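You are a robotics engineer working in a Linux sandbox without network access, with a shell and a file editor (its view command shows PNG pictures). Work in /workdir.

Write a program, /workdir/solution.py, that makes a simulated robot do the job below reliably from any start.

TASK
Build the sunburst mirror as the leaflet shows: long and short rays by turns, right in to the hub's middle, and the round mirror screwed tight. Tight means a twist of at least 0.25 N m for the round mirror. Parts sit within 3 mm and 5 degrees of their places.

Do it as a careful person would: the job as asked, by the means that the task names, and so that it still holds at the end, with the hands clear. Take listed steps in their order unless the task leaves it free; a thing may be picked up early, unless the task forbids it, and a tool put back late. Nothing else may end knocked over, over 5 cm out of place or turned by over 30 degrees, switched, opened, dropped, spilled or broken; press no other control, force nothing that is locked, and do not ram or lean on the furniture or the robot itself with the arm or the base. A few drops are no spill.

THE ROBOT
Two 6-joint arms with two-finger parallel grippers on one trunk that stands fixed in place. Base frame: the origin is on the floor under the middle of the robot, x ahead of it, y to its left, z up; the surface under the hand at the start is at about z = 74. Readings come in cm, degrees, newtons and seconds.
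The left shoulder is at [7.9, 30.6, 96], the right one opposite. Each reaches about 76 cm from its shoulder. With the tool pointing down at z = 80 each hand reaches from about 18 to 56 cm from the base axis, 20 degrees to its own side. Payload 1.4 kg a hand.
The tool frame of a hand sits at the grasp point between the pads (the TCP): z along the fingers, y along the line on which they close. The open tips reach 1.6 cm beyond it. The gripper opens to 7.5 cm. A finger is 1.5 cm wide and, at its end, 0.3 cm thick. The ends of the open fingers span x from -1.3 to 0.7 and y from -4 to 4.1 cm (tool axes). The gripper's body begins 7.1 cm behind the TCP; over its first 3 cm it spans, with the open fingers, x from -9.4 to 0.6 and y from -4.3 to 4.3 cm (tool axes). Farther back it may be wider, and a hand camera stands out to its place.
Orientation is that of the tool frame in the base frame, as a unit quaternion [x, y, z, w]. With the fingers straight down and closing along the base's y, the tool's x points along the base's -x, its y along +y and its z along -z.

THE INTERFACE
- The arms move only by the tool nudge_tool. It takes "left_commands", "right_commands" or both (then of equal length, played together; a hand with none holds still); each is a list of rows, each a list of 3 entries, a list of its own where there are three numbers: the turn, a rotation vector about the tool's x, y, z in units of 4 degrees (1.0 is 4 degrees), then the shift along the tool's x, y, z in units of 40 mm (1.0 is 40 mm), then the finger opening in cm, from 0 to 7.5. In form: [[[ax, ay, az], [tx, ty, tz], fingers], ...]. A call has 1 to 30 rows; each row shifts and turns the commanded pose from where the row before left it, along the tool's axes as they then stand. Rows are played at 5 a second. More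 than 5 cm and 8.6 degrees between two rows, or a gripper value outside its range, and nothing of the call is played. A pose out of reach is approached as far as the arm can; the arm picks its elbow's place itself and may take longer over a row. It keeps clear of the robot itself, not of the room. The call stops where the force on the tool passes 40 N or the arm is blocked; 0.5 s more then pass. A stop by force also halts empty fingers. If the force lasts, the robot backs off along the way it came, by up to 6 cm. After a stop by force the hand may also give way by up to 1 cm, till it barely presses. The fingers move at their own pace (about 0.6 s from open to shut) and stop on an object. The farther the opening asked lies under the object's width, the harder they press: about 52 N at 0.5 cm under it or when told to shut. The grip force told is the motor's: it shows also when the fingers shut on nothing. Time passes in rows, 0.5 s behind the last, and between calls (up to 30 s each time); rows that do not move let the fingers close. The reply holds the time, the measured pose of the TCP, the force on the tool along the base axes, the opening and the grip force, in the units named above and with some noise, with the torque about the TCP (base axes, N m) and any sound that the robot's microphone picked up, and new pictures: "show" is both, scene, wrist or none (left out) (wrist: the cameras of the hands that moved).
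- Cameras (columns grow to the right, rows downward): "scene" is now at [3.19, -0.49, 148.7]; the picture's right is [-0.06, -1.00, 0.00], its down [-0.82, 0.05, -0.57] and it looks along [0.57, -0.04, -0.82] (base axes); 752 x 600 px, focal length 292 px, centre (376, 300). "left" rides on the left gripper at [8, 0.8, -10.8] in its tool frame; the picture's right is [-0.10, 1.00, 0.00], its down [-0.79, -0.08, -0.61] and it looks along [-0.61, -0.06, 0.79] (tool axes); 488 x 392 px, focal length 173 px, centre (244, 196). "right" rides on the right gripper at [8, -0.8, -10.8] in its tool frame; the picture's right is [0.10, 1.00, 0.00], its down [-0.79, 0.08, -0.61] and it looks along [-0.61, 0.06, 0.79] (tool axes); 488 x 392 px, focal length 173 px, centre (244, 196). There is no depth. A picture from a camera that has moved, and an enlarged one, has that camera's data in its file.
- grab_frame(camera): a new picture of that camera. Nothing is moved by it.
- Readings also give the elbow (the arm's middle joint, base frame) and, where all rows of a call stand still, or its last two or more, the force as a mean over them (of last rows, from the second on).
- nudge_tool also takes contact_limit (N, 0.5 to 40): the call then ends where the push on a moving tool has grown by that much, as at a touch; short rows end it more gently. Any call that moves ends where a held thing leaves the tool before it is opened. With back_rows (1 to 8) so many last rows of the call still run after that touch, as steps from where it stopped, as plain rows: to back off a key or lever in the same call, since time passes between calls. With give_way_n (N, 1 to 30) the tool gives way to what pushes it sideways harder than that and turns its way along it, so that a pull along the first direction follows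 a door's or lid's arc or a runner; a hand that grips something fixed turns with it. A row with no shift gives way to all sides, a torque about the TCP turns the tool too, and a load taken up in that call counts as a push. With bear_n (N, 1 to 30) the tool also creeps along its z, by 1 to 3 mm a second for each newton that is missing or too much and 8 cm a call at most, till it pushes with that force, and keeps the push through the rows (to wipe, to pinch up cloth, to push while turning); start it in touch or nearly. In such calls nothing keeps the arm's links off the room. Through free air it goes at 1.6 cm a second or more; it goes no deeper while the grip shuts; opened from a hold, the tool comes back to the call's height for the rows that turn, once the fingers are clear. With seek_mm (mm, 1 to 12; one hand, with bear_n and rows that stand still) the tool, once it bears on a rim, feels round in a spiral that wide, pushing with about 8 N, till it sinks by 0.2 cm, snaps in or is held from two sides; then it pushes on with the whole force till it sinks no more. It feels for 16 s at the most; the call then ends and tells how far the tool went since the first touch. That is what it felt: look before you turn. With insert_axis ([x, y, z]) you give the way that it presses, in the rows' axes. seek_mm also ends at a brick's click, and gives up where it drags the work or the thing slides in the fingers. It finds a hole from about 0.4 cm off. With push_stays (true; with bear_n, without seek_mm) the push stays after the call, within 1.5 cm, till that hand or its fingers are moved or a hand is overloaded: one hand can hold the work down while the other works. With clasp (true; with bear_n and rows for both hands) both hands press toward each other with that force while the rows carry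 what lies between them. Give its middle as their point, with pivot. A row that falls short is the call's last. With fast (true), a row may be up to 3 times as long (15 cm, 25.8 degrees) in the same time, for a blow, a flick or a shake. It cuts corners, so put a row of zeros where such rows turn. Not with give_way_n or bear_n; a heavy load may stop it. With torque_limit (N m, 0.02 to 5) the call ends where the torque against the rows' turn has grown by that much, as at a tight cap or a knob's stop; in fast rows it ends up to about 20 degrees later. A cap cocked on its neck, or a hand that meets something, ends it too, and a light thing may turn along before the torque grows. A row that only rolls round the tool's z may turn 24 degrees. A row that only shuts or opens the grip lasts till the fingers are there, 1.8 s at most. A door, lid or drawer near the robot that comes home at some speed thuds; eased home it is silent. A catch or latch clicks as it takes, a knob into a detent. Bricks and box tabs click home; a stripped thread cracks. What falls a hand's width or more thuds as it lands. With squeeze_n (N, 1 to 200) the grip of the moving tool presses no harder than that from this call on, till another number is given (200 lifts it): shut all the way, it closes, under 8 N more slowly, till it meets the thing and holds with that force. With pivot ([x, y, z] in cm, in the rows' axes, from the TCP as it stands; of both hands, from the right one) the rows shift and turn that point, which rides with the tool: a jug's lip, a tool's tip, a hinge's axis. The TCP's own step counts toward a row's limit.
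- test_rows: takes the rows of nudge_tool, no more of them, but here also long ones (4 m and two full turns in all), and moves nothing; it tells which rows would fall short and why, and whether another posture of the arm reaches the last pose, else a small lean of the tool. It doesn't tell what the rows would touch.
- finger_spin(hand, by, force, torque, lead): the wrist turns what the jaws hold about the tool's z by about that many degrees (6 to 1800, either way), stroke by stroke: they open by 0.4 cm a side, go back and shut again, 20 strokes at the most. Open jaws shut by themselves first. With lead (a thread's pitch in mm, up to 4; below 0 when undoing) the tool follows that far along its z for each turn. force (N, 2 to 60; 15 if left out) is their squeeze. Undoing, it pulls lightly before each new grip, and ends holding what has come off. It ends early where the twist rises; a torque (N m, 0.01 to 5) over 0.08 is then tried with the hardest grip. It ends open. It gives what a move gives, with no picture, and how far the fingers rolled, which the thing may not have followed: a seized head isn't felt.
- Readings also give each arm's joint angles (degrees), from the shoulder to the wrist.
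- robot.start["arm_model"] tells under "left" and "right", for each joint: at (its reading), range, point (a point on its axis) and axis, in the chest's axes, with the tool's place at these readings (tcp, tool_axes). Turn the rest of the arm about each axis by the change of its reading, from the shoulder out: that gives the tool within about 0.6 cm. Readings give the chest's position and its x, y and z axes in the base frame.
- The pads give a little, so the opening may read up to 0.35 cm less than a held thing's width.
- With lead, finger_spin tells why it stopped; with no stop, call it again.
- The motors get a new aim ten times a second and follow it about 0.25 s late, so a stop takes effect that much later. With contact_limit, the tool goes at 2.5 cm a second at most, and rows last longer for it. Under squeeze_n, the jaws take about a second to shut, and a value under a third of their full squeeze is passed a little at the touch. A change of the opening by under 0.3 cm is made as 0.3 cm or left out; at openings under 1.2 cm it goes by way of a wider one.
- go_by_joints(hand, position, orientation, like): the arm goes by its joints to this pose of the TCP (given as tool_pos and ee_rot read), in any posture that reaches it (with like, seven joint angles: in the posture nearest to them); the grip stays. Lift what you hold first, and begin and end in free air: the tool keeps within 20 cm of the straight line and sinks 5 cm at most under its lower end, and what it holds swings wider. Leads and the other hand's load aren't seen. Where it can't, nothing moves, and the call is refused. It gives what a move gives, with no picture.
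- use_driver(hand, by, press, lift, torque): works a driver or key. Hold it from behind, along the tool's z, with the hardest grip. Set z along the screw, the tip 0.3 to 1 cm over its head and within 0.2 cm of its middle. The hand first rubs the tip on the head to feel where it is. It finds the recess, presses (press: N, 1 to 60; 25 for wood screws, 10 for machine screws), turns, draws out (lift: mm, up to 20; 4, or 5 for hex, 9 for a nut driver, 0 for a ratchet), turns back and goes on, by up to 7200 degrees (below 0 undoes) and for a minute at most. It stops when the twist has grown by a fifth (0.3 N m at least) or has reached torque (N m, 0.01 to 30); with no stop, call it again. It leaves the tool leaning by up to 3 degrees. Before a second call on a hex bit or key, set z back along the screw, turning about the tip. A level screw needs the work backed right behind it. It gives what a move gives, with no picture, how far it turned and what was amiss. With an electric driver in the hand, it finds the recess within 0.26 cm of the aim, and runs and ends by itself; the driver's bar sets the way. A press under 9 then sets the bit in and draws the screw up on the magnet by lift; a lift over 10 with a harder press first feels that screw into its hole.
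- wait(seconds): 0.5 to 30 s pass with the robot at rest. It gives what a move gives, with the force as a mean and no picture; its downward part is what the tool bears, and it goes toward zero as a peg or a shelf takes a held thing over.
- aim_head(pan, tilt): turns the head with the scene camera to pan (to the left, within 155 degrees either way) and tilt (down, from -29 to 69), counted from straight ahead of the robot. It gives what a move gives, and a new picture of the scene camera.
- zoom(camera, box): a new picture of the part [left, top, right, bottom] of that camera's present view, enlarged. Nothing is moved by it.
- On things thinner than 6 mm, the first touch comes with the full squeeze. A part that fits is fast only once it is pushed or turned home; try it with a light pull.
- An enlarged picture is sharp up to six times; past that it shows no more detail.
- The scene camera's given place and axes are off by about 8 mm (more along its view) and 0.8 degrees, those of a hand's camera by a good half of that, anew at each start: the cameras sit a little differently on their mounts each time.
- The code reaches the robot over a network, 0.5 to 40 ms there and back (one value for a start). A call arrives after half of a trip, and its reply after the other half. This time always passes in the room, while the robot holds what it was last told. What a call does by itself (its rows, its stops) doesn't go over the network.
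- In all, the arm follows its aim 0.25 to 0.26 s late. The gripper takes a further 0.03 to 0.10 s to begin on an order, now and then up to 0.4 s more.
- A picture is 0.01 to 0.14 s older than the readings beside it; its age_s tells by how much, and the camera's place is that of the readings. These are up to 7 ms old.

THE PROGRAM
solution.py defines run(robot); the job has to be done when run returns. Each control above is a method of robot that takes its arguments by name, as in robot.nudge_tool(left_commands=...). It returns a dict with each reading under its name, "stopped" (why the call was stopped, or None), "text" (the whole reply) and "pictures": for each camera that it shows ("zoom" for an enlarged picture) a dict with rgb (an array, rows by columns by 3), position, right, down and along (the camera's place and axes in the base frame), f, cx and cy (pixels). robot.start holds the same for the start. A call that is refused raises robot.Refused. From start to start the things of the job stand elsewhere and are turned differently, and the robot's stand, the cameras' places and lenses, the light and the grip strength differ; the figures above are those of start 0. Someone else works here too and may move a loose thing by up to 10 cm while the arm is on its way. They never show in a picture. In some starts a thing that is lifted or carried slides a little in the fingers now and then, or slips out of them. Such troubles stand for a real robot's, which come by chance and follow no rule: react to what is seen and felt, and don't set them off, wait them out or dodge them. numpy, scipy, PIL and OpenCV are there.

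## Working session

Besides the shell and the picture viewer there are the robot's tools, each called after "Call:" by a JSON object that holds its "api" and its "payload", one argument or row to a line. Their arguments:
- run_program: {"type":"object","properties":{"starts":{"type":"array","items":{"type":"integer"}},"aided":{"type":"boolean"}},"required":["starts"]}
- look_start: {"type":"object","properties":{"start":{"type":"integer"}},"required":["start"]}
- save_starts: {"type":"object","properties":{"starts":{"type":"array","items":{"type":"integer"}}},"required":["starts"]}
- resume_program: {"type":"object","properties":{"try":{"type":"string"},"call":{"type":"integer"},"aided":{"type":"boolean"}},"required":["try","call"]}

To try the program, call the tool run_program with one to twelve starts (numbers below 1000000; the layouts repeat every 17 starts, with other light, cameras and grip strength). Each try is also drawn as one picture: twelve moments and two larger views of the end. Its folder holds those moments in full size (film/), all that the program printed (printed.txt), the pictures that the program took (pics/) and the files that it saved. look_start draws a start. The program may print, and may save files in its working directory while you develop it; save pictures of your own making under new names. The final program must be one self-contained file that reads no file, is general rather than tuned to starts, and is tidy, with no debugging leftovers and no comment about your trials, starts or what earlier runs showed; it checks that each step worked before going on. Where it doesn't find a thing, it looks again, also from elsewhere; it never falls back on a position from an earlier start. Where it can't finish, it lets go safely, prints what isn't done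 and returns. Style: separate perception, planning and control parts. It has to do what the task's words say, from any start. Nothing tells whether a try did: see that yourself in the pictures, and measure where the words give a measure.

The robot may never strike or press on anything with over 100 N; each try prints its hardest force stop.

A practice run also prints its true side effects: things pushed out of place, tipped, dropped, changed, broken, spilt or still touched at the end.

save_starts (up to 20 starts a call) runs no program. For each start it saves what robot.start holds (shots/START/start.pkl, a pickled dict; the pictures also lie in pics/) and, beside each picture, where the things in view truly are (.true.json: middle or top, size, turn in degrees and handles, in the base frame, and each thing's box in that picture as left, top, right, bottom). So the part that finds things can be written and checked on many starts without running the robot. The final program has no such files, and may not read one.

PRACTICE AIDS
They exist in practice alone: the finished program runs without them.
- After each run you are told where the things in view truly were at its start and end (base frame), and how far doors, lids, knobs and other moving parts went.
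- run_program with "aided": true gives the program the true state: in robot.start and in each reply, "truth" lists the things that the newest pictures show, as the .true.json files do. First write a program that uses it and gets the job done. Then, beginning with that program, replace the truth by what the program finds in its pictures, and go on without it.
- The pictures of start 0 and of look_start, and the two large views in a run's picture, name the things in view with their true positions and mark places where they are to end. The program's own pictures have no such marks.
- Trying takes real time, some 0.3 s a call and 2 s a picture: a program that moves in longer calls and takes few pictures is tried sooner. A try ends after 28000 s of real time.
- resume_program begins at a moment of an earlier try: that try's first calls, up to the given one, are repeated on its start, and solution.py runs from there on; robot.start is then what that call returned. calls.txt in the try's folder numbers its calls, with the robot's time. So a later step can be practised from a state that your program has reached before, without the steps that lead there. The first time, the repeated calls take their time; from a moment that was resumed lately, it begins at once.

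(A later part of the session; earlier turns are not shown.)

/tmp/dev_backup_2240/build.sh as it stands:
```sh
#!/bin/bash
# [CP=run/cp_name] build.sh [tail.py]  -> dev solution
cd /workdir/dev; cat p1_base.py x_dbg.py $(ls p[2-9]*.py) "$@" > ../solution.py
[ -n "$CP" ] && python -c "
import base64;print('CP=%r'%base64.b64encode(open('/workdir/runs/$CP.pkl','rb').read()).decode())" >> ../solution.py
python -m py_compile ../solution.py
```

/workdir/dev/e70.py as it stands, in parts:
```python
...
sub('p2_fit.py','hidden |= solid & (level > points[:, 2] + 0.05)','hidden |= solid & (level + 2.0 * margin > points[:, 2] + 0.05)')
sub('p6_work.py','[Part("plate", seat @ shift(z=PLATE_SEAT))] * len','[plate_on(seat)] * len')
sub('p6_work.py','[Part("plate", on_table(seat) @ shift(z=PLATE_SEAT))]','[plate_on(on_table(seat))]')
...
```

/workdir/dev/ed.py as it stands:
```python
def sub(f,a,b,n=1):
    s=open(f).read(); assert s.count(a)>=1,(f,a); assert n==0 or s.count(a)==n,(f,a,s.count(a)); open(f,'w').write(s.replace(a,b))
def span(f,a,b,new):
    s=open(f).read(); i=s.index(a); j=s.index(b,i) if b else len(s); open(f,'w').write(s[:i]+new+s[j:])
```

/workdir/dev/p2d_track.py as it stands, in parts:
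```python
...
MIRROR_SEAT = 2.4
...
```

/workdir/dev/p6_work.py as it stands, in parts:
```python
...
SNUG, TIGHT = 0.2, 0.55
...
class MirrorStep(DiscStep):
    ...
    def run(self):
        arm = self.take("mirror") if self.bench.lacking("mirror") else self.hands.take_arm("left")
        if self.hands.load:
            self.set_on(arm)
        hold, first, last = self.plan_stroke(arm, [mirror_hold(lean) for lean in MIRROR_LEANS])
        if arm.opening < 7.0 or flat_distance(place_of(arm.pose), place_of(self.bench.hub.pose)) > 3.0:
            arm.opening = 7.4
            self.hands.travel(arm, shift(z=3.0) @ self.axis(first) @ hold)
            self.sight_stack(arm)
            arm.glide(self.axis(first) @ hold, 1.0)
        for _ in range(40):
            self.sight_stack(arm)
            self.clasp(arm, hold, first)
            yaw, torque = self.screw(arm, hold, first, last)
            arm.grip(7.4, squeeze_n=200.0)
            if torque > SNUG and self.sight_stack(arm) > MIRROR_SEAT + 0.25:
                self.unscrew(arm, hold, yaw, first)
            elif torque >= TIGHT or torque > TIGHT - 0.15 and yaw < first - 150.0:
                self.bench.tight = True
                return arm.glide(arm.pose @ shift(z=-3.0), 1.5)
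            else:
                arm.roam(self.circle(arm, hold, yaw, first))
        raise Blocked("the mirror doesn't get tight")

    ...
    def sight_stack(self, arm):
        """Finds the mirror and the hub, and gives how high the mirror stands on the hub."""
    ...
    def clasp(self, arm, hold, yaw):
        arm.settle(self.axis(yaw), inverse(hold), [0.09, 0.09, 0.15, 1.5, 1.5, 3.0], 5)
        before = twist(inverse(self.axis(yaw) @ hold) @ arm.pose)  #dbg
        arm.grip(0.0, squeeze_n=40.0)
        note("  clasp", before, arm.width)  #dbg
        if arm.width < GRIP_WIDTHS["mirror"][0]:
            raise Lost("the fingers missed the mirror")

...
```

```bash
cd /workdir/dev && cat > e73.py <<'EOF'
from ed import *
sub('p6_work.py','''            self.sight_stack(arm)
            self.clasp(arm, hold, first)''','''            height = self.sight_stack(arm)
            self.clasp(arm, hold, first)''')
sub('p6_work.py','torque > SNUG and self.sight_stack(arm) > MIRROR_SEAT + 0.25','torque > SNUG and min(height, self.sight_stack(arm)) > MIRROR_SEAT + 0.25')
EOF
python e73.py && ./build.sh && cat p3c_plan.py
```

```text
# ---------------------------------------------------------------------------
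# Planning: room on the table, grasps and the order of the work
# ---------------------------------------------------------------------------

LEANS = (0.0, 8.0, 15.0, 21.0, 26.0, 31.0, -10.0, -20.0)
FAR_LEANS = LEANS + (38.0, 45.0, -30.0, -40.0)
MIRROR_LEANS = (15.0, 22.0, 29.0)
SUN_RADIUS = BOSS_RADIUS + RAY_LENGTH["long"]
STUD_GRIP = np.array([0.1, 0.0, FINGER_END - 1.0])
RAKE_TIP = np.array([0.4, 0.0, FINGER_END])
GRIP_ALONG = {"long": (4.8, 4.8), "short": (4.3, 4.7)}
DISC_GRIPS = {"plate": (3.2, 1.05), "mirror": (7.4, 5.7)}
HAND_BALLS = np.array([[x, y * sense, z, radius] for sense in (1, -1) for x, y, z, radius in (
    (0.2, 4.0, -1.0, 1.9), (-0.2, 5.4, -5.6, 2.2), (-7.6, 3.8, -6.4, 3.8), (8.4, 0.0, -12.5, 2.6), (-4.3, 0.0, -17.0, 4.4))])
NEVER = 1000.0


def hand_points(opening):
    """Points on the fingers, the palm and the camera, in the tool's frame."""
    finger = np.concatenate([low + share * (high - low) for low, high in zip(FINGER, FINGER[1:])
                             for share in (0.0, 0.25, 0.5, 0.75)])
    finger = finger + [0.0, opening / 2 + 0.05, 0.0]
    palm = [[x, y, -7.1] for x in np.linspace(-9.4, 0.6, 6) for y in np.linspace(-4.5, 4.5, 5)]
    rails = [[x, y, z] for x in (-9.0, -4.5, 0.0) for y in (-6.0, 6.0) for z in (-9.5, -16.0)]
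    camera = [[x, y, z] for x, z in ((6.4, -9.4), (8.1, -10.7), (9.8, -12.0), (8.0, -15.0)) for y in (-3.0, 0.0, 3.0)]
    return np.concatenate([finger, finger * [1, -1, 1], palm, rails, camera])


def hand_sweep(opening, width):
    """Points that the hand passes as it comes in with this opening and shuts to this width."""
    return np.concatenate([hand_points(width)] + [hand_points(opening) - [0.0, 0.0, back] for back in (0.0, 1.2, 2.4)])


def trunk_gap(side, joints):
    """How far the hand stays from the platform and the posts that the arms stand on."""
    x, y, z = carry(tool_pose(side, joints), HAND_BALLS[:, :3]).T
    platform = np.linalg.norm(np.maximum([x - 15.0, np.abs(y) - 43.0, np.abs(z - 82.65) - 2.95], 0.0), axis=0)
    post = np.linalg.norm(np.maximum([np.hypot(x - 6.0, np.abs(y) - 30.0) - 3.9, z - 101.7], 0.0), axis=0)
    return float((np.minimum(platform, post) - HAND_BALLS[:, 3]).min())


def ray_hold(kind, reverse, lean, outward=0.0, depth=0.5):
    """The tool's pose in the frame of a held ray. Unless reversed, the camera faces the blunt end."""
    along = GRIP_ALONG[kind][reverse] + outward - (kind == "short" and not reverse) * min(lean, 0.0) ** 2 / 800.0
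    return shift(along, 0.0, -depth) @ turn(z=180.0 * reverse) @ DOWN @ turn(y=-lean) @ shift(*-PINCH)


def plate_hold(sense, lean):
    """The tool's pose in the frame of the plate, with one finger inside its rim."""
    return shift(6.1, 0.0, 0.6) @ turn(z=90.0 * sense) @ DOWN @ turn(y=-lean) @ shift(*-PINCH + [0.5, 0.0, 0.0])


def mirror_hold(lean):
    """The tool's pose in the frame of the mirror. A lean keeps the wrist still while the hand turns."""
    return shift(z=0.92) @ DOWN @ turn(y=-lean) @ shift(-0.12, 0.0, -1.05)


def posture(side, point, local, pitch, tilt, roll):
    """The tool's pose with these wrist angles that brings its local point to the given point."""
    swing = bearing(point - arm_root(side))
    for _ in range(6):
        axes = turn(z=swing) @ turn(y=pitch - 90.0) @ turn(z=tilt) @ turn(x=roll) @ HAND
        axes[:3, 3] = 0.0
        pose = shift(*point) @ axes @ inverse(shift(*local))
        swing = bearing(place_of(pose @ HAND_BACK) - arm_root(side))
    return pose


def raised(joints, rise, farthest=60.0):
    """The joints with the wrist so much higher, and drawn in as far as that takes."""
    polar = to_polar(joints)
    polar[1:3] = min(polar[1], farthest), polar[2] + rise
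    while rise > 0 and polar[1] > 20.0 and from_polar(polar)[2] < JOINT_LOW[2]:
        polar[1] -= 0.25
    return from_polar(polar)


class Grasp:
    """A way to take a part: the arm, its style of hold, the tool's pose in the part's frame."""

    def __init__(self, side, style, hold, cost, opening, sway=0.0, yaw=0.0):
        self.side, self.style, self.hold, self.cost, self.opening = side, style, hold, cost, opening
        self.sway, self.yaw = sway, yaw

    def pose(self, part):
        rest = upright(part.pose) if part.kind in RAYS else part.pose
        return rest @ turn(z=self.yaw) @ turn(x=self.sway) @ self.hold


class Planner:
    """Chooses grasps, places and ways that the arms can reach and that leave the hands room.

    daring: the share, 0 to 1, of the usual margins that is given up for a part that can't be taken otherwise.
    """

    def __init__(self, calibration, bench):
        self.calibration, self.bench = calibration, bench
        self.spot = None
        self.tried = []
        self.daring = 0.0

    def relief(self, without=(), margin=0.0):
        return Relief(self.bench.ground, [p for p in self.bench.parts() if p not in without], margin)

    def strain(self, side, pose, least_gap=1.2):
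        """A cost for how near the pose brings the arm to its joints' limits or to the trunk."""
        joints = self.calibration.joints(side, pose)
        room = joint_room(joints)
        gap = trunk_gap(side, joints) if room >= 2.0 and place_of(pose)[0] < 42.0 else 4.0
        if room < 2.0 or gap < least_gap:
            return NEVER
        return 0.2 * max(0.0, 12.0 - room) + 0.12 * max(0.0, 54.0 - joints[2]) + max(0.0, 4.0 - gap) ** 2

    def route(self, side, start, goal, body, without=()):
        """The lowest way between two postures on which the body's points stay well clear."""
        relief = self.relief(without, 1.5)
        lowest = [carry(self.calibration.tool(side, joints), body)[:, 2].min() for joints in (start, goal)]
        least = min(2.0, trunk_gap(side, start), trunk_gap(side, goal)) - 0.1
        for farthest in (60.0, 45.0, 35.0):
            for level in np.arange(min(lowest), max(*lowest, TABLE + 16.0) + 1.0):
                ends = [raised(joints, max(0.0, level - low), farthest) for joints, low in zip((start, goal), lowest)]
                middle = swing_path(side, *ends, 3.3)
                if all(relief.clearance(carry(self.calibration.tool(side, j), body)) > 1.5 and trunk_gap(side, j) > least
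                       for j in middle):
                    return swing_path(side, start, ends[0], 2.2) + middle + swing_path(side, ends[1], goal, 2.2)
        return None

    def viewpoint(self, side, target, body, roll, distance=19.0, tilt=0.0, steepest=180.0):
        """The most upright pose from which the hand's camera sees the target beyond the fingers."""
        local = place_of(self.calibration.mount(side)) + distance * unit([-0.15, 0.0, 1.0])
        relief = self.relief(margin=1.0)
        for pitch in np.arange(steepest, 115.0, -5.0):
            pose = posture(side, target, local, pitch, tilt, roll)
            if self.strain(side, pose) < NEVER and relief.clearance(carry(pose, body)) > 1.5:
                return pose
        return None

    def in_zone(self, points, spot, margin=0.0):
        """Whether any point lies where the rays will be or on the hub's way to this spot."""
        way = np.linspace(place_of(self.bench.hub.pose), spot, 10)
        gaps = np.linalg.norm(points[:, None, :2] - way[:, :2], axis=2) - margin
        return gaps[:, -1].min() < SUN_RADIUS + 0.6 or gaps.min() < (SUN_RADIUS if self.bench.filled else HUB_RADIUS) + 0.6

    def in_the_way(self, spot):
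        return [part for part in self.bench.loose if self.in_zone(carry(part.pose, part.model.hull), spot)]

    def choose_spot(self):
        """Sets where the hub is to lie, with room for the rays and near both arms; True if it must move."""
        bench, here = self.bench, place_of(self.bench.hub.pose)
        edge, things = (cv2.distanceTransform(cells.astype(np.uint8), cv2.DIST_L2, 0) * CELL
                        for cells in (bench.table | (bench.ground > TABLE), bench.ground <= TABLE))
        room = np.minimum(edge - SUN_RADIUS + BALL, things - SUN_RADIUS)

        def far(place):
            return max(45.0, *(flat_distance(place, arm_root(side)) for side in SIDES))

        def cost(place):
            crowded = 6.0 * max(0.0, 1.5 - lookup(room, place)) + 0.7 * len(self.in_the_way(place))
            return far(place) + crowded + 0.05 * flat_distance(place, here)

        places = [np.array([x, y, TABLE]) for x in np.arange(37.0, 56.0, 0.5) for y in np.arange(-14.0, 14.0, 0.5)]
        enough = min(1.5, max(lookup(room, place) for place in places)) - 0.5
        best = min((place for place in places if lookup(room, place) >= enough), key=cost)
        if bench.filled:
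            stays = far(here) < 56.0 and (lookup(room, here) > -0.3 or not bench.lacking("long"))
        else:
            stays = far(here) < max(far(best), 48.0) + 1.2 and lookup(room, here) > enough - 0.4 and here[0] > 36.0
        note("spot", here, lookup(room, here), far(here), best, lookup(room, best), far(best), stays)  #dbg
        self.spot = here if stays else best
        return not stays

    def drag(self):
        """The arm and the first and last pose of its tool that draw the hub by its stud to the spot."""
        hub, relief, hand, best = self.bench.hub, self.relief([self.bench.hub], 0.5), hand_points(3.0), (NEVER, None)
        move = shift(*(self.spot - place_of(hub.pose)) * [1, 1, 0])
        for side, roll, pitch in itertools.product(SIDES, range(-100, 101, 10), range(180, 125, -5)):
            first = posture(side, carry(hub.pose, [0.0, 0.0, STUD_TOP]), STUD_GRIP, pitch, 0.0, roll)
            cost = (180 - pitch) * (1.0 + abs(sind(roll))) / 5.0
            for pose in (first, move @ first, shift(z=3.5) @ first) if cost < best[0] else ():
                cost += self.strain(side, pose) + NEVER * (relief.clearance(carry(pose, hand)) < 0.0)
            best = min(best, (cost, (side, first, move @ first)), key=lambda option: option[0])
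        return best[1]

    @staticmethod
    def styles(part, leans=LEANS, outwards=(0.0,)):
        near = [side for side in SIDES if flat_distance(place_of(part.pose), arm_root(side)) < 80.0]
        return list(itertools.product(near, (False, True), leans, outwards))

    def crowding(self, without):
        """A measure of how much a hand that comes in along its fingers and shuts would touch."""
        cores, plain, roomy = (self.relief(without, margin) for margin in (-0.5, 0.0, 0.5))

        def measure(tool, sweep):
            points = carry(tool, sweep)
            if cores.clearance(points) < -0.3 - 0.5 * self.daring or roomy.clearance(points[sweep[:, 2] < -4.0]) < 0.0:
                return NEVER
            return 0.8 * plain.overlap(points) + 0.15 * roomy.overlap(points)

        return measure

    def ray_grasps(self, ray, styles, most_sway, swayed=None):
        """The best grasp in each style that can take the ray where it lies; a hand that is swayed prefers to stay so."""
        pose, grasps = upright(ray.pose), []
        if self.relief([ray], -0.25).clearance(ray.core) < -1.0:
            return grasps
        crowding, sweeps = self.crowding([ray]), {opening: hand_sweep(opening, 1.2) for opening in (3.6, 2.6, 2.1)}
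        sways = [0.0] + [s * a for a in np.arange(7.0, min(most_sway, 28.0 + 7.0 * self.daring) + 0.1, 7.0) for s in (1, -1)]
        for style in styles:
            side, reverse, lean, outward = style
            best = Grasp(side, None, None, NEVER, None)
            again = sum(1.0 + 2.0 * (other[:2] == style[:2]) + 2.0 * (other == style) for other in ray.tried)
            for sway, depth in itertools.product(sways, (0.5, 0.2, -0.1)):
                skew = abs(wrap(roll_of(ray.pose) - sway, 90.0))
                cost = again + 1.5 * reverse + abs(outward) + (lean / 18.0) ** 2 + (sway / 10.0) ** 2 + 8.0 * (0.5 - depth) ** 2
                cost += max(0.0, skew - 27.0) + (0.3 * abs(sway - swayed) if swayed else 0.0)
                if cost < best.cost:
                    hold = ray_hold(ray.kind, reverse, lean, outward, depth)
                    tool = pose @ turn(x=sway) @ hold
                    cost += self.strain(side, tool, 0.55 - 0.4 * self.daring)
                    for opening, sweep in sweeps.items():
                        total = cost + (3.6 - opening) ** 2
                        total += crowding(tool, sweep) if total < best.cost else 0.0
                        if total < best.cost:
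                            best = Grasp(side, style, hold, total, opening, sway)
            if best.cost < NEVER:
                grasps.append(best)
        return grasps

    def grasp_again(self, part, grasp):
        """The grasp of the same style that suits the part's new pose; None if there is none."""
        if part.kind not in RAYS:
            return grasp
        return next(iter(self.ray_grasps(part, [grasp.style], max(21.0, abs(grasp.sway) + 7.0), grasp.sway)), None)

    def easiest_grasp(self, parts):
        """The part and the grasp that are best for just moving one of these parts; None if none can be taken."""
        options = [(part, grasp) for part in parts for grasp in (
            self.ray_grasps(part, self.styles(part, FAR_LEANS, (0.0, -0.8, -1.6)), 35.0) if part.kind in RAYS else self.disc_grasps(part))]
        return min(options, key=lambda option: option[1].cost, default=None)

    def rake(self, part):
        """The arm and the first and last pose of its shut fingers that draw a far part nearer; None if there are none."""
        middle, hull = carry(part.pose, part.model.balance) - [0.0, 0.0, 0.3], carry(part.pose, part.model.hull)
        side = min(SIDES, key=lambda side: flat_distance(middle, arm_root(side)))
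        inward, hand = unit((arm_root(side) - middle) * [1, 1, 0]), hand_points(0.0)
        whole, around = self.relief(margin=0.25), self.relief([part], 0.5)
        inland = widened(self.bench.table, -3.0)

        def barred(way):
            moved = hull + (way + 1.0) * inward
            return around.clearance(moved) < -0.4 or not lookup(inland, moved).all()

        def steepest(way, roll, relief):
            for pitch in range(175, 115, -5):
                pose = posture(side, middle + way * inward, RAKE_TIP, pitch, 0.0, roll)
                if all(self.strain(side, shift(z=rise) @ pose) < NEVER for rise in (0.0, 3.0)):
                    return pose if relief.clearance(carry(pose, hand)) > 0.0 else None
            return None

        room, far = next(filter(barred, np.arange(0.0, 9.0, 0.5)), 9.0), middle[0] > 30.0
        for roll in (90.0, -90.0, 70.0, -70.0, 45.0, -45.0, 20.0, -20.0, 0.0) if room > 2.5 and far else ():
            first = next((pose for pose in (steepest(-way, roll, whole) for way in np.arange(2.0, 6.0, 0.5)) if pose is not None), None)
            way = [steepest(share * (room - 1.5), roll, around) for share in (0.0, 0.3, 0.6, 1.0)]
            if all(pose is not None for pose in [first] + way):
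                return side, first, way[-1]
        return None

    def slot_costs(self, kind, slots, styles, without):
        """For each style and slot, how hard it is to put a ray in."""
        relief, hand, costs = self.relief(without), hand_points(2.4), {}
        around = self.relief([self.bench.hub, *without], 0.5)
        for slot in slots:
            pose = self.bench.hub.pose @ slot_pose(slot)
            free = around.clearance(carry(pose @ shift(0.3, 0.0, 0.3), RAYS[kind].hull[8:])) > 0.0
            for style in styles:
                tool = pose @ shift(0.4, 0.0, 0.2) @ ray_hold(kind, *style[1:])
                cost = self.strain(style[0], shift(z=1.5) @ tool) + 4.0 * self.tried.count((style, slot))
                clear = free and cost < NEVER and relief.clearance(carry(tool, hand)) > 0.0
                costs[style, slot] = cost if clear else NEVER
        return costs

    def push_hold(self, slot):
        """The arm and the hold that suit a ray which lies in this slot; None if there are none."""
        bench, kind, hand, best = self.bench, self.bench.filled[slot], hand_sweep(2.4, 2.4), (NEVER, None)
        reliefs = self.relief(), Relief(bench.floor, [bench.hub] + bench.stacked, 0.5)
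        for side, reverse, lean in itertools.product(SIDES, (False, True), LEANS):
            hold = ray_hold(kind, reverse, lean, 1.2 * (kind == "long"), 0.3)
            tool = bench.hub.pose @ slot_pose(slot) @ hold
            cost = self.strain(side, tool) + self.strain(side, tool @ shift(z=-3.0)) + 1.5 * reverse + (lean / 18.0) ** 2
            if cost < best[0] and all(relief.clearance(carry(tool, hand)) > 0.0 for relief in reliefs):
                best = (cost, (side, hold))
        return best[1]

    def next_ray(self, kind, most_sway=21.0):
        """The ray to put in next, with its grasp and slot; None if none can go in as it lies."""
        rays = self.bench.loose_of(kind)
        grasps = [self.ray_grasps(ray, self.styles(ray), most_sway) for ray in rays]
        styles = {grasp.style for found in grasps for grasp in found}
        best = (math.inf, None)
        for slots in self.bench.slot_choices(kind) if styles else ():
            costs = self.slot_costs(kind, slots, styles, rays)
            options = [[min(((g.cost + costs[g.style, slot], g) for g in found), key=lambda o: o[0], default=(NEVER, None))
                        for slot in slots] for found in grasps]
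            table = np.array([[min(cost, NEVER) for cost, _ in row] for row in options])
            rows, columns = linear_sum_assignment(table)
            pairs = [(r, c) for r, c in zip(rows, columns) if table[r, c] < NEVER]
            for r, c in sorted(pairs, key=lambda pair: self.urgency(rays[pair[0]]) + table[pair]):
                grasp, total = options[r][c][1], table[rows, columns].sum()
                if total < best[0] and min(self.slot_costs(kind, [slots[c]], [grasp.style], [rays[r]]).values()) < NEVER:
                    best = (total, (rays[r], grasp, slots[c]))
        return best[1]

    def resting_place(self, side, load):
        """The poses of tool and part that lay the held part on free ground where it is easy to take again."""
        bench, relief, hand = self.bench, self.relief(margin=2.0), hand_points(7.4 if load.kind == "mirror" else 2.6)
        free = widened(bench.table, -2.0) & (relief.heights < np.minimum(grown(bench.floor, -1.5), MAT_TOP) + 0.1)
        held, again, rolls = load.pose, [inverse(load.pose)], (0.0,)
        if load.kind in RAYS:
            held = held @ turn(x=90.0 * round(roll_of(DOWN @ held) / -90.0))
            again = [ray_hold(load.kind, *style) for style in ((False, 0.0), (False, 26.0), (True, 0.0))]
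            rolls = (0.0, 15.0, -15.0)
        best = (NEVER, None)
        for reach, swing, yaw in itertools.product(range(22, 52, 3), range(-80, 81, 6), range(0, 360, 30)):
            place = arm_root(side) + reach * heading(swing)
            if not lookup(free, place):
                continue
            pose = shift(*place[:2], lookup(bench.floor, place)) @ turn(z=yaw)
            pose = lying(load.kind, place, yaw, bench.floor) if load.kind in RAYS else pose
            hull = carry(pose, load.model.hull)
            if lookup(free, hull).all() and not self.in_zone(hull, self.spot, 2.0):
                later = sum(min(self.strain(side, pose @ hold), 6.0) for hold in again) + abs(reach - 36.0) / 10.0
                later += flat_distance(place, self.spot) / 30.0
                for roll in rolls if later < best[0] else ():
                    tool = shift(z=0.3) @ pose @ turn(x=roll) @ inverse(held)
                    cost = later + self.strain(side, tool) + (roll / 15.0) ** 2 + (tilt_of(tool) / 25.0) ** 2
                    if cost < best[0] and relief.clearance(carry(tool, hand)) > -0.15:
                        best = (cost, (tool, pose))
        return best[1]

    def best_yaw(self, side, pose, hold, sweep, without=()):
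        """The cost and the yaw, about the axis of a round part at this pose, that suit the hold best."""
        relief, options = self.relief(without, 0.5), []
        for yaw in range(0, 360, 10):
            tool = pose @ turn(z=yaw) @ hold
            joints, points = self.calibration.joints(side, tool), carry(tool, sweep)
            cost = self.strain(side, tool) + self.strain(side, shift(z=2.0) @ tool) + to_polar(joints)[1] / 20.0 + abs(joints[5]) / 100.0
            options.append((cost + relief.overlap(points) + NEVER * (relief.clearance(points[sweep[:, 2] < -4.0]) < 0.0), yaw))
        return min(options)

    def disc_grasps(self, part, goal=None):
        """The grasps, best first, that can take the plate or the mirror and bring it to the goal."""
        opening, width = DISC_GRIPS[part.kind]
        sweep, grasps = hand_sweep(opening, width), []
        if part.kind == "plate":
            holds = {(sense, lean): plate_hold(sense, lean) for sense in (1, -1) for lean in (0.0, 12.0, 24.0)}
        else:
            holds = {(1, lean): mirror_hold(lean) for lean in MIRROR_LEANS}
        for side, (style, hold) in itertools.product(SIDES, holds.items()):
            cost, yaw = self.best_yaw(side, part.pose, hold, sweep, [part])
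            if cost < NEVER and goal is not None:
                cost += self.best_yaw(side, goal, hold, hand_points(width), [part])[0]
            cost += (style[1] / 10.0) ** 2 + 3.0 * part.tried.count((side, *style))
            grasps.append(Grasp(side, (side, *style), hold, cost, opening, yaw=yaw))
        return sorted((grasp for grasp in grasps if grasp.cost < NEVER), key=lambda grasp: grasp.cost)

    def stroke(self, side, centre, holds):
        """Which of the holds gives the mirror the widest turn, with its first and last yaw."""
        ahead, options = bearing(centre - arm_root(side)), []
        for hold, half in itertools.product(holds, range(95, 10, -5)):
            tools = [shift(*centre) @ turn(z=ahead + share * half) @ hold for share in (-1.0, -0.5, 0.0, 0.5, 1.0)]
            if min(joint_room(self.calibration.joints(side, tool)) for tool in tools) > 6.0:
                options.append((half - 2.0 * tilt_of(hold), hold, ahead + half, ahead - half))
        return max(options, key=lambda option: option[0])[1:] if options else None

    def urgency(self, ray):
        """Lower for rays that lie near the hub or on top of others, which go first."""
        middle = carry(ray.pose, ray.model.ball / 2)
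        return -20.0 * (flat_distance(middle, place_of(self.bench.hub.pose)) < 21.0) - 10.0 * (middle[2] > TABLE + 2.6)
```

Call:
{"api": "run_program", "payload": {
  "starts": [53,49,21,23,31,47],
  "aided": true
}}

```text
start 53: the program ran to its end; ended at 1445 s after 882 calls; force stops 0; side effects: none; picture: runs/043_start53/film.png
truly, at the start (base frame, cm): slotted hub middle [32.3, -6.3, 75.6], turned 31.0 degrees; long ray middle [21.3, 29.0, 75.8], turned -85.0 degrees; short ray middle [20.8, -26.7, 76.0], turned -92.0 degrees; long ray middle [25.9, 25.1, 76.0], turned 95.0 degrees; short ray middle [25.1, -26.9, 76.0], turned -92.0 degrees; long ray middle [30.2, 25.4, 76.0], turned 95.0 degrees; short ray middle [29.5, -27.0, 76.0], turned -92.0 degrees; long ray middle [34.6, 25.8, 76.0], turned 95.0 degrees; short ray middle [33.8, -27.2, 76.0], turned -92.0 degrees; long ray middle [38.9, 26.2, 76.0], turned 95.0 degrees; short ray middle [38.2, -27.3, 76.0], turned -92.0 degrees; long ray middle [43.2, 26.6, 76.0], turned 95.0 degrees; short ray middle [42.5, -27.5, 76.0], turned -92.0 degrees; long ray middle [54.0, 26.5, 74.9], turned 87.0 degrees; short ray middle [59.8, -28.7, 75.0], turned 48.0 degrees; pearl rimmed plate middle [33.9, -41.9, 75.5], turned -2.0 degrees
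truly, at the end (base frame, cm): slotted hub middle [37.4, -2.7, 75.7], turned 27.0 degrees; long ray middle [46.2, 1.9, 75.2], turned 29.0 degrees; short ray middle [35.8, -10.7, 75.2], turned -100.0 degrees; long ray middle [39.3, 7.0, 75.2], turned 79.0 degrees; short ray middle [29.9, 0.6, 75.2], turned 157.0 degrees; long ray middle [31.5, -10.6, 75.2], turned -126.0 degrees; short ray middle [35.3, 5.2, 75.2], turned 105.0 degrees; long ray middle [27.5, -3.0, 75.2], turned -177.0 degrees; short ray middle [42.6, -9.0, 75.2], turned -49.0 degrees; long ray middle [31.0, 4.8, 75.2], turned 131.0 degrees; short ray middle [45.6, -2.5, 75.2], turned 3.0 degrees; long ray middle [39.9, -12.3, 75.2], turned -74.0 degrees; short ray middle [30.1, -6.5, 75.2], turned -152.0 degrees; long ray middle [46.4, -6.8, 75.2], turned -23.0 degrees; short ray middle [42.3, 3.9, 75.2], turned 54.0 degrees; pearl rimmed plate middle [37.3, -2.8, 76.5], turned 56.0 degrees
Looking again: the fingers missed a pearl plate.
Looking again: a ray isn't in its slot.
Done: the sunburst mirror is built and screwed tight.

start 49: the program ran to its end; ended at 1338 s after 831 calls; force stops 0; side effects: none; picture: runs/043_start49/film.png
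truly, at the start (base frame, cm): slotted hub middle [36.0, 3.5, 75.6], turned -155.0 degrees; long ray middle [19.9, 31.6, 75.6], turned 110.0 degrees; short ray middle [22.3, -26.4, 76.0], turned -90.0 degrees; long ray middle [26.6, 25.4, 76.0], turned 90.0 degrees; short ray middle [26.6, -26.4, 76.0], turned -90.0 degrees; long ray middle [31.0, 25.4, 76.0], turned 90.0 degrees; short ray middle [31.0, -26.4, 76.0], turned -90.0 degrees; long ray middle [35.3, 25.4, 76.0], turned 90.0 degrees; short ray middle [35.3, -26.4, 76.0], turned -90.0 degrees; long ray middle [39.7, 25.4, 76.0], turned 90.0 degrees; short ray middle [39.7, -26.4, 76.0], turned -90.0 degrees; long ray middle [44.0, 25.4, 76.0], turned 90.0 degrees; short ray middle [44.0, -26.4, 76.0], turned -90.0 degrees; long ray middle [58.4, 35.1, 74.9], turned -66.0 degrees; short ray middle [62.7, -28.8, 75.0], turned 42.0 degrees; pearl rimmed plate middle [32.8, -40.8, 75.5], turned -90.0 degrees
truly, at the end (base frame, cm): slotted hub middle [37.1, 0.8, 75.7], turned -157.0 degrees; long ray middle [27.2, 1.1, 75.2], turned 179.0 degrees; short ray middle [29.6, -2.5, 75.2], turned -155.0 degrees; long ray middle [31.1, 8.7, 75.2], turned 128.0 degrees; short ray middle [45.3, 0.6, 75.2], turned -1.0 degrees; long ray middle [30.7, -6.7, 75.2], turned -129.0 degrees; short ray middle [35.5, 8.9, 75.2], turned 102.0 degrees; long ray middle [46.1, 4.8, 75.2], turned 25.0 degrees; short ray middle [35.0, -7.1, 75.2], turned -104.0 degrees; long ray middle [45.9, -3.7, 75.2], turned -26.0 degrees; short ray middle [29.8, 4.6, 75.2], turned 153.0 degrees; long ray middle [39.6, 10.5, 75.2], turned 77.0 degrees; short ray middle [42.0, -5.8, 75.2], turned -52.0 degrees; long ray middle [39.0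, -8.9, 75.2], turned -78.0 degrees; short ray middle [42.4, 7.1, 75.2], turned 51.0 degrees; pearl rimmed plate middle [37.0, 0.8, 76.5], turned -24.0 degrees
Looking again: the hub or the held ray isn't seen.
Looking again: a ray isn't in its slot.
Done: the sunburst mirror is built and screwed tight.

start 21: the program ran to its end; ended at 1352 s after 876 calls; force stops 0; side effects: none; picture: runs/043_start21/film.png
truly, at the start (base frame, cm): slotted hub middle [41.5, 10.7, 75.6], turned 77.0 degrees; long ray middle [22.3, 35.4, 76.0], turned 90.0 degrees; short ray middle [20.4, -17.0, 76.0], turned -90.0 degrees; long ray middle [26.6, 35.4, 76.0], turned 90.0 degrees; short ray middle [24.8, -16.9, 76.0], turned -90.0 degrees; long ray middle [31.0, 35.4, 76.0], turned 90.0 degrees; short ray middle [29.1, -16.9, 76.0], turned -90.0 degrees; long ray middle [35.3, 35.4, 76.0], turned 90.0 degrees; short ray middle [33.5, -16.9, 76.0], turned -90.0 degrees; long ray middle [39.7, 35.4, 76.0], turned 90.0 degrees; short ray middle [37.8, -16.8, 76.0], turned -90.0 degrees; long ray middle [44.0, 35.4, 76.0], turned 90.0 degrees; short ray middle [47.6, -21.4, 76.0], turned -83.0 degrees; long ray middle [58.1, 40.6, 74.9], turned -116.0 degrees; short ray middle [58.1, -22.4, 75.0], turned 151.0 degrees; pearl rimmed plate middle [23.9, -31.6, 75.5], turned -94.0 degrees
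truly, at the end (base frame, cm): slotted hub middle [37.1, 6.7, 75.7], turned 77.0 degrees; long ray middle [46.1, 2.5, 75.2], turned -24.0 degrees; short ray middle [35.4, -1.3, 75.2], turned -101.0 degrees; long ray middle [39.5, -3.0, 75.2], turned -76.0 degrees; short ray middle [29.8, 3.1, 75.2], turned -153.0 degrees; long ray middle [39.2, 16.4, 75.2], turned 79.0 degrees; short ray middle [45.3, 6.8, 75.2], turned 2.0 degrees; long ray middle [27.3, 6.6, 75.2], turned -179.0 degrees; short ray middle [42.2, 13.2, 75.2], turned 53.0 degrees; long ray middle [31.1, -1.1, 75.2], turned -127.0 degrees; short ray middle [29.8, 10.2, 75.2], turned 155.0 degrees; long ray middle [46.0, 11.0, 75.2], turned 27.0 degrees; short ray middle [35.3, 14.7, 75.2], turned 104.0 degrees; long ray middle [31.0, 14.4, 75.2], turned 129.0 degrees; short ray middle [42.3, 0.4, 75.2], turned -50.0 degrees; pearl rimmed plate middle [37.2, 6.6, 76.5], turned 24.0 degrees
Looking again: the hub was moved.
Looking again: a ray won't go into its slot.
Done: the sunburst mirror is built and screwed tight.

start 23: the program ran to its end; ended at 1352 s after 884 calls; force stops 0; side effects: none; picture: runs/043_start23/film.png
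truly, at the start (base frame, cm): slotted hub middle [47.0, 5.2, 75.6], turned 40.0 degrees; long ray middle [27.3, 35.4, 76.0], turned 90.0 degrees; short ray middle [27.3, -16.4, 76.0], turned -90.0 degrees; long ray middle [31.6, 35.4, 76.0], turned 90.0 degrees; short ray middle [31.7, -16.4, 76.0], turned -90.0 degrees; long ray middle [36.0, 35.4, 76.0], turned 90.0 degrees; short ray middle [36.0, -16.4, 76.0], turned -90.0 degrees; long ray middle [40.3, 35.4, 76.0], turned 90.0 degrees; short ray middle [40.4, -16.4, 76.0], turned -90.0 degrees; long ray middle [44.7, 35.4, 76.0], turned 90.0 degrees; short ray middle [46.3, -28.2, 75.8], turned 58.0 degrees; long ray middle [49.0, 35.4, 76.0], turned 90.0 degrees; short ray middle [49.1, -16.4, 76.0], turned -90.0 degrees; long ray middle [53.4, 35.4, 76.0], turned 90.0 degrees; short ray middle [71.0, -19.8, 75.0], turned -91.0 degrees; pearl rimmed plate middle [29.3, -31.0, 75.5], turned -180.0 degrees
truly, at the end (base frame, cm): slotted hub middle [37.4, 6.5, 75.7], turned 39.0 degrees; long ray middle [37.7, -3.4, 75.2], turned -87.0 degrees; short ray middle [45.5, 4.8, 75.2], turned -10.0 degrees; long ray middle [27.7, 8.5, 75.2], turned 169.0 degrees; short ray middle [43.7, 11.8, 75.2], turned 41.0 degrees; long ray middle [41.5, 15.6, 75.2], turned 67.0 degrees; short ray middle [29.5, 4.5, 75.2], turned -165.0 degrees; long ray middle [32.9, 15.3, 75.2], turned 117.0 degrees; short ray middle [34.0, -1.0, 75.2], turned -113.0 degrees; long ray middle [47.0, 8.9, 75.2], turned 15.0 degrees; short ray middle [30.9, 11.5, 75.2], turned 142.0 degrees; long ray middle [45.3, 0.5, 75.2], turned -36.0 degrees; short ray middle [41.1, -0.8, 75.2], turned -62.0 degrees; long ray middle [29.8, 0.2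, 75.2], turned -139.0 degrees; short ray middle [37.2, 14.7, 75.2], turned 92.0 degrees; pearl rimmed plate middle [37.4, 6.4, 76.5], turned -112.0 degrees
Looking again: a short ray had to be drawn nearer.
Done: the sunburst mirror is built and screwed tight.

start 31: the program ran to its end; ended at 4791 s after 3758 calls; force stops 1, the hardest at 40 N; side effects: none; picture: runs/043_start31/film.png
truly, at the start (base frame, cm): slotted hub middle [51.2, 13.1, 75.6], turned 35.0 degrees; long ray middle [32.9, 42.3, 76.0], turned -83.0 degrees; short ray middle [33.7, -0.9, 75.0], turned -160.0 degrees; long ray middle [37.7, 40.5, 76.0], turned 89.0 degrees; short ray middle [35.7, -12.2, 76.0], turned -91.0 degrees; long ray middle [42.1, 40.4, 76.0], turned 89.0 degrees; short ray middle [40.0, -12.3, 76.0], turned -91.0 degrees; long ray middle [46.4, 40.4, 76.0], turned 89.0 degrees; short ray middle [44.4, -12.3, 76.0], turned -91.0 degrees; long ray middle [50.8, 40.3, 76.0], turned 89.0 degrees; short ray middle [48.7, -12.4, 76.0], turned -91.0 degrees; long ray middle [55.1, 40.2, 76.0], turned 89.0 degrees; short ray middle [53.1, -12.4, 76.0], turned -91.0 degrees; long ray middle [59.5, 40.2, 76.0], turned 89.0 degrees; short ray middle [68.8, -14.0, 75.0], turned -79.0 degrees; pearl rimmed plate middle [41.6, -25.3, 75.5], turned -7.0 degrees
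truly, at the end (base frame, cm): slotted hub middle [41.0, 10.9, 75.6], turned 34.0 degrees; long ray middle [31.5, 13.8, 75.2], turned 163.0 degrees; short ray middle [41.6, 19.1, 75.2], turned 86.0 degrees; long ray middle [45.9, 19.5, 75.2], turned 61.0 degrees; short ray middle [47.8, 15.6, 75.2], turned 34.0 degrees; long ray middle [40.2, 1.1, 75.2], turned -95.0 degrees; short ray middle [48.9, 8.5, 75.2], turned -17.0 degrees; long ray middle [50.8, 12.4, 75.2], turned 9.0 degrees; short ray middle [32.7, 9.7, 75.2], turned -172.0 degrees; long ray middle [32.7, 5.4, 75.2], turned -147.0 degrees; short ray middle [36.7, 3.6, 75.2], turned -122.0 degrees; long ray middle [48.2, 4.1, 75.2], turned -44.0 degrees; short ray middle [44.0, 3.2, 75.2], turned -70.0 degrees; long ray middle [37.4, 20.1, 75.2], turned 112.0 degrees; short ray middle [41.9, -42.9, 75.0], turned 60.0 degrees; pearl rimmed plate middle [41.6, -25.3, 75.5], turned -7.0 degrees
Looking again: stopped in row 2 (right hand): the force on the tool passed its limit at 40 N (the readings are from after the stop); the commanded pose is now the measured one.
Not done, still to go on the hub: 1 x short ray, 1 x pearl plate, 1 x round mirror

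start 47: the program ran to its end; ended at 1516 s after 1037 calls; force stops 0; side effects: none; picture: runs/043_start47/film.png
truly, at the start (base frame, cm): slotted hub middle [47.8, 5.0, 75.6], turned -114.0 degrees; long ray middle [37.8, 33.2, 76.0], turned 89.0 degrees; short ray middle [33.8, -15.8, 75.0], turned -111.0 degrees; long ray middle [42.1, 33.1, 76.0], turned 89.0 degrees; short ray middle [42.7, -21.7, 76.0], turned -89.0 degrees; long ray middle [46.5, 33.0, 76.0], turned 89.0 degrees; short ray middle [47.0, -21.6, 76.0], turned -89.0 degrees; long ray middle [50.8, 33.0, 76.0], turned 89.0 degrees; short ray middle [51.4, -21.6, 76.0], turned -89.0 degrees; long ray middle [55.2, 32.9, 76.0], turned 89.0 degrees; short ray middle [55.7, -21.5, 76.0], turned -89.0 degrees; long ray middle [59.5, 32.8, 76.0], turned 89.0 degrees; short ray middle [60.1, -32.0, 75.8], turned 135.0 degrees; long ray middle [63.9, 32.8, 76.0], turned 89.0 degrees; short ray middle [64.4, -21.4, 76.0], turned -89.0 degrees; pearl rimmed plate middle [45.3, -36.8, 75.5], turned -151.0 degrees
truly, at the end (base frame, cm): slotted hub middle [45.0, 2.5, 75.7], turned -116.0 degrees; long ray middle [54.7, 4.8, 75.2], turned 14.0 degrees; short ray middle [51.4, 7.6, 75.2], turned 39.0 degrees; long ray middle [35.3, 4.7, 75.2], turned 168.0 degrees; short ray middle [41.4, -4.9, 75.2], turned -114.0 degrees; long ray middle [37.3, -3.7, 75.2], turned -140.0 degrees; short ray middle [48.5, -4.9, 75.2], turned -63.0 degrees; long ray middle [45.0, -7.5, 75.2], turned -89.0 degrees; short ray middle [38.6, 7.6, 75.2], turned 142.0 degrees; long ray middle [49.4, 11.5, 75.2], turned 64.0 degrees; short ray middle [53.1, 0.6, 75.2], turned -12.0 degrees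; long ray middle [40.7, 11.4, 75.2], turned 117.0 degrees; short ray middle [37.0, 0.7, 75.2], turned -166.0 degrees; long ray middle [52.8, -3.7, 75.2], turned -37.0 degrees; short ray middle [45.0, 10.7, 75.2], turned 90.0 degrees; pearl rimmed plate middle [44.9, 2.6, 76.5], turned -72.0 degrees
Looking again: a ray isn't in its slot.
Looking again: a ray has come down beside its slot.
Looking again: a ray has come down beside its slot.
Done: the sunburst mirror is built and screwed tight.
```

```bash
cd /workdir/dev && grep -n -E 'TROUBLE|checkpoint|spot|SLOT|lay|rake' ../runs/043_start31/notes.txt | cut -c1-150 | awk 'NR<=75'
```

```text
1:[3 9s v-1] checkpoint 3
37:[48 104s v24] checkpoint 48
53:[53 104s v29] spot [50.47 13.41 74.  ] 1.3925266 62.15 [40. 11. 74.] 1.5 53.26 False
57:[62 126s v30]   lay short [ 26.82  63.72  74.56  -1.27  -4.76 -29.98] 5.13
58:[69 144s v30] checkpoint 69
74:[74 144s v35] spot [50.47 13.41 74.  ] 1.3925266 62.15 [40. 11. 74.] 1.5 53.26 False
78:[88 175s v36] checkpoint 88
114:[133 273s v61] checkpoint 133
130:[138 273s v66] spot [40.3  11.15 74.  ] 1.75 53.56 [40. 11. 74.] 1.5 53.26 True
131:[138 273s v66] SLOT 2 long 59.79
145:[160 309s v71] SLOT 10 long -93.87
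161:[188 350s v77] SLOT 8 long -145.75
177:[213 392s v83] SLOT 12 long -43.35
193:[240 432s v89] SLOT 0 long 8.08
209:[264 466s v95] SLOT 6 long 162.65
225:[298 513s v101] SLOT 4 long 111.20
239:[324 554s v106] checkpoint 324
253:[329 554s v111] spot [40.25 11.28 74.  ] 1.75 53.64 [40. 11. 74.] 1.5 53.26 True
254:[329 554s v111] SLOT 3 short 84.79
268:[351 591s v116] SLOT 11 short -69.32
288:[389 639s v124] SLOT 1 short 33.52
302:[413 680s v129] SLOT 9 short -120.30
318:[451 734s v135] SLOT 7 short -171.78
350:[561 854s v149] SLOT 13 short -17.00
369:[601 915s v156] TROUBLE stopped in row 2 (right hand): the force on the tool passed its limit at 40 N (the readings are from after the stop); the 
370:[603 924s v156] checkpoint 603
384:[608 924s v161] spot [40.24 11.26 74.  ] 1.75 53.61 [40. 11. 74.] 1.5 53.26 True
388:[624 950s v162]   lay short [ 38.57 -46.47  74.56   2.55  -4.42  59.96] 10.13
392:[640 982s v163]   lay short [ 38.57 -46.47  74.56   2.55  -4.42  59.96] 4.87
396:[652 996s v164]   lay short [ 38.57 -46.47  74.56   2.55  -4.42  59.96] 4.87
400:[666 1013s v165]   lay short [ 38.57 -46.47  74.56   2.55  -4.42  59.96] 4.87
404:[678 1028s v166]   lay short [ 38.57 -46.47  74.56   2.55  -4.42  59.96] 4.87
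408:[692 1044s v167]   lay short [ 38.57 -46.47  74.56   2.55  -4.42  59.96] 4.87
412:[704 1059s v168]   lay short [ 38.57 -46.47  74.56   2.55  -4.42  59.96] 4.87
416:[717 1075s v169]   lay short [ 38.57 -46.47  74.56   2.55  -4.42  59.96] 4.87
420:[730 1090s v170]   lay short [ 38.57 -46.47  74.56   2.55  -4.42  59.96] 4.87
424:[743 1106s v171]   lay short [ 38.57 -46.47  74.56   2.55  -4.42  59.96] 4.87
428:[756 1122s v172]   lay short [ 38.57 -46.47  74.56   2.55  -4.42  59.96] 4.87
432:[768 1136s v173]   lay short [ 38.57 -46.47  74.56   2.55  -4.42  59.96] 4.87
436:[781 1152s v174]   lay short [ 38.57 -46.47  74.56   2.55  -4.42  59.96] 4.87
440:[795 1169s v175]   lay short [ 38.57 -46.47  74.56   2.55  -4.42  59.96] 4.87
444:[808 1185s v176]   lay short [ 38.57 -46.47  74.56   2.55  -4.42  59.96] 4.87
448:[821 1201s v177]   lay short [ 38.57 -46.47  74.56   2.55  -4.42  59.96] 4.87
452:[835 1218s v178]   lay short [ 38.57 -46.47  74.56   2.55  -4.42  59.96] 4.87
456:[849 1236s v179]   lay short [ 38.57 -46.47  74.56   2.55  -4.42  59.96] 4.87
460:[862 1251s v180]   lay short [ 38.57 -46.47  74.56   2.55  -4.42  59.96] 4.87
464:[875 1267s v181]   lay short [ 38.57 -46.47  74.56   2.55  -4.42  59.96] 4.87
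468:[889 1284s v182]   lay short [ 38.57 -46.47  74.56   2.55  -4.42  59.96] 4.87
472:[905 1303s v183]   lay short [ 38.57 -46.47  74.56   2.55  -4.42  59.96] 4.87
476:[918 1319s v184]   lay short [ 38.57 -46.47  74.56   2.55  -4.42  59.96] 4.87
480:[931 1335s v185]   lay short [ 38.57 -46.47  74.56   2.55  -4.42  59.96] 4.87
484:[945 1352s v186]   lay short [ 38.57 -46.47  74.56   2.55  -4.42  59.96] 4.87
488:[962 1372s v187]   lay short [ 38.57 -46.47  74.56   2.55  -4.42  59.96] 4.87
492:[976 1388s v188]   lay short [ 38.57 -46.47  74.56   2.55  -4.42  59.96] 4.87
496:[992 1407s v189]   lay short [ 38.57 -46.47  74.56   2.55  -4.42  59.96] 4.87
497:[998 1419s v189] checkpoint 998
511:[1003 1419s v194] spot [40.24 11.26 74.  ] 1.75 53.61 [40. 11. 74.] 1.5 53.26 True
515:[1013 1437s v195]   lay short [ 38.57 -46.47  74.56   2.55  -4.42  59.96] 4.87
519:[1026 1454s v196]   lay short [ 38.57 -46.47  74.56   2.55  -4.42  59.96] 4.87
523:[1040 1470s v197]   lay short [ 38.57 -46.47  74.56   2.55  -4.42  59.96] 4.87
527:[1053 1486s v198]   lay short [ 38.57 -46.47  74.56   2.55  -4.42  59.96] 4.87
531:[1066 1502s v199]   lay short [ 38.57 -46.47  74.56   2.55  -4.42  59.96] 4.87
535:[1079 1519s v200]   lay short [ 38.57 -46.47  74.56   2.55  -4.42  59.96] 4.87
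539:[1093 1535s v201]   lay short [ 38.57 -46.47  74.56   2.55  -4.42  59.96] 4.87
543:[1106 1552s v202]   lay short [ 38.57 -46.47  74.56   2.55  -4.42  59.96] 4.87
547:[1119 1568s v203]   lay short [ 38.57 -46.47  74.56   2.55  -4.42  59.96] 4.87
551:[1132 1584s v204]   lay short [ 38.57 -46.47  74.56   2.55  -4.42  59.96] 4.87
555:[1147 1601s v205]   lay short [ 38.57 -46.47  74.56   2.55  -4.42  59.96] 4.87
559:[1161 1618s v206]   lay short [ 38.57 -46.47  74.56   2.55  -4.42  59.96] 4.87
563:[1174 1634s v207]   lay short [ 38.57 -46.47  74.56   2.55  -4.42  59.96] 4.87
567:[1187 1650s v208]   lay short [ 38.57 -46.47  74.56   2.55  -4.42  59.96] 4.87
571:[1206 1672s v209]   lay short [ 38.57 -46.47  74.56   2.55  -4.42  59.96] 4.87
575:[1219 1688s v210]   lay short [ 38.57 -46.47  74.56   2.55  -4.42  59.96] 4.87
579:[1232 1704s v211]   lay short [ 38.57 -46.47  74.56   2.55  -4.42  59.96] 4.87
583:[1245 1720s v212]   lay short [ 38.57 -46.47  74.56   2.55  -4.42  59.96] 4.87
```

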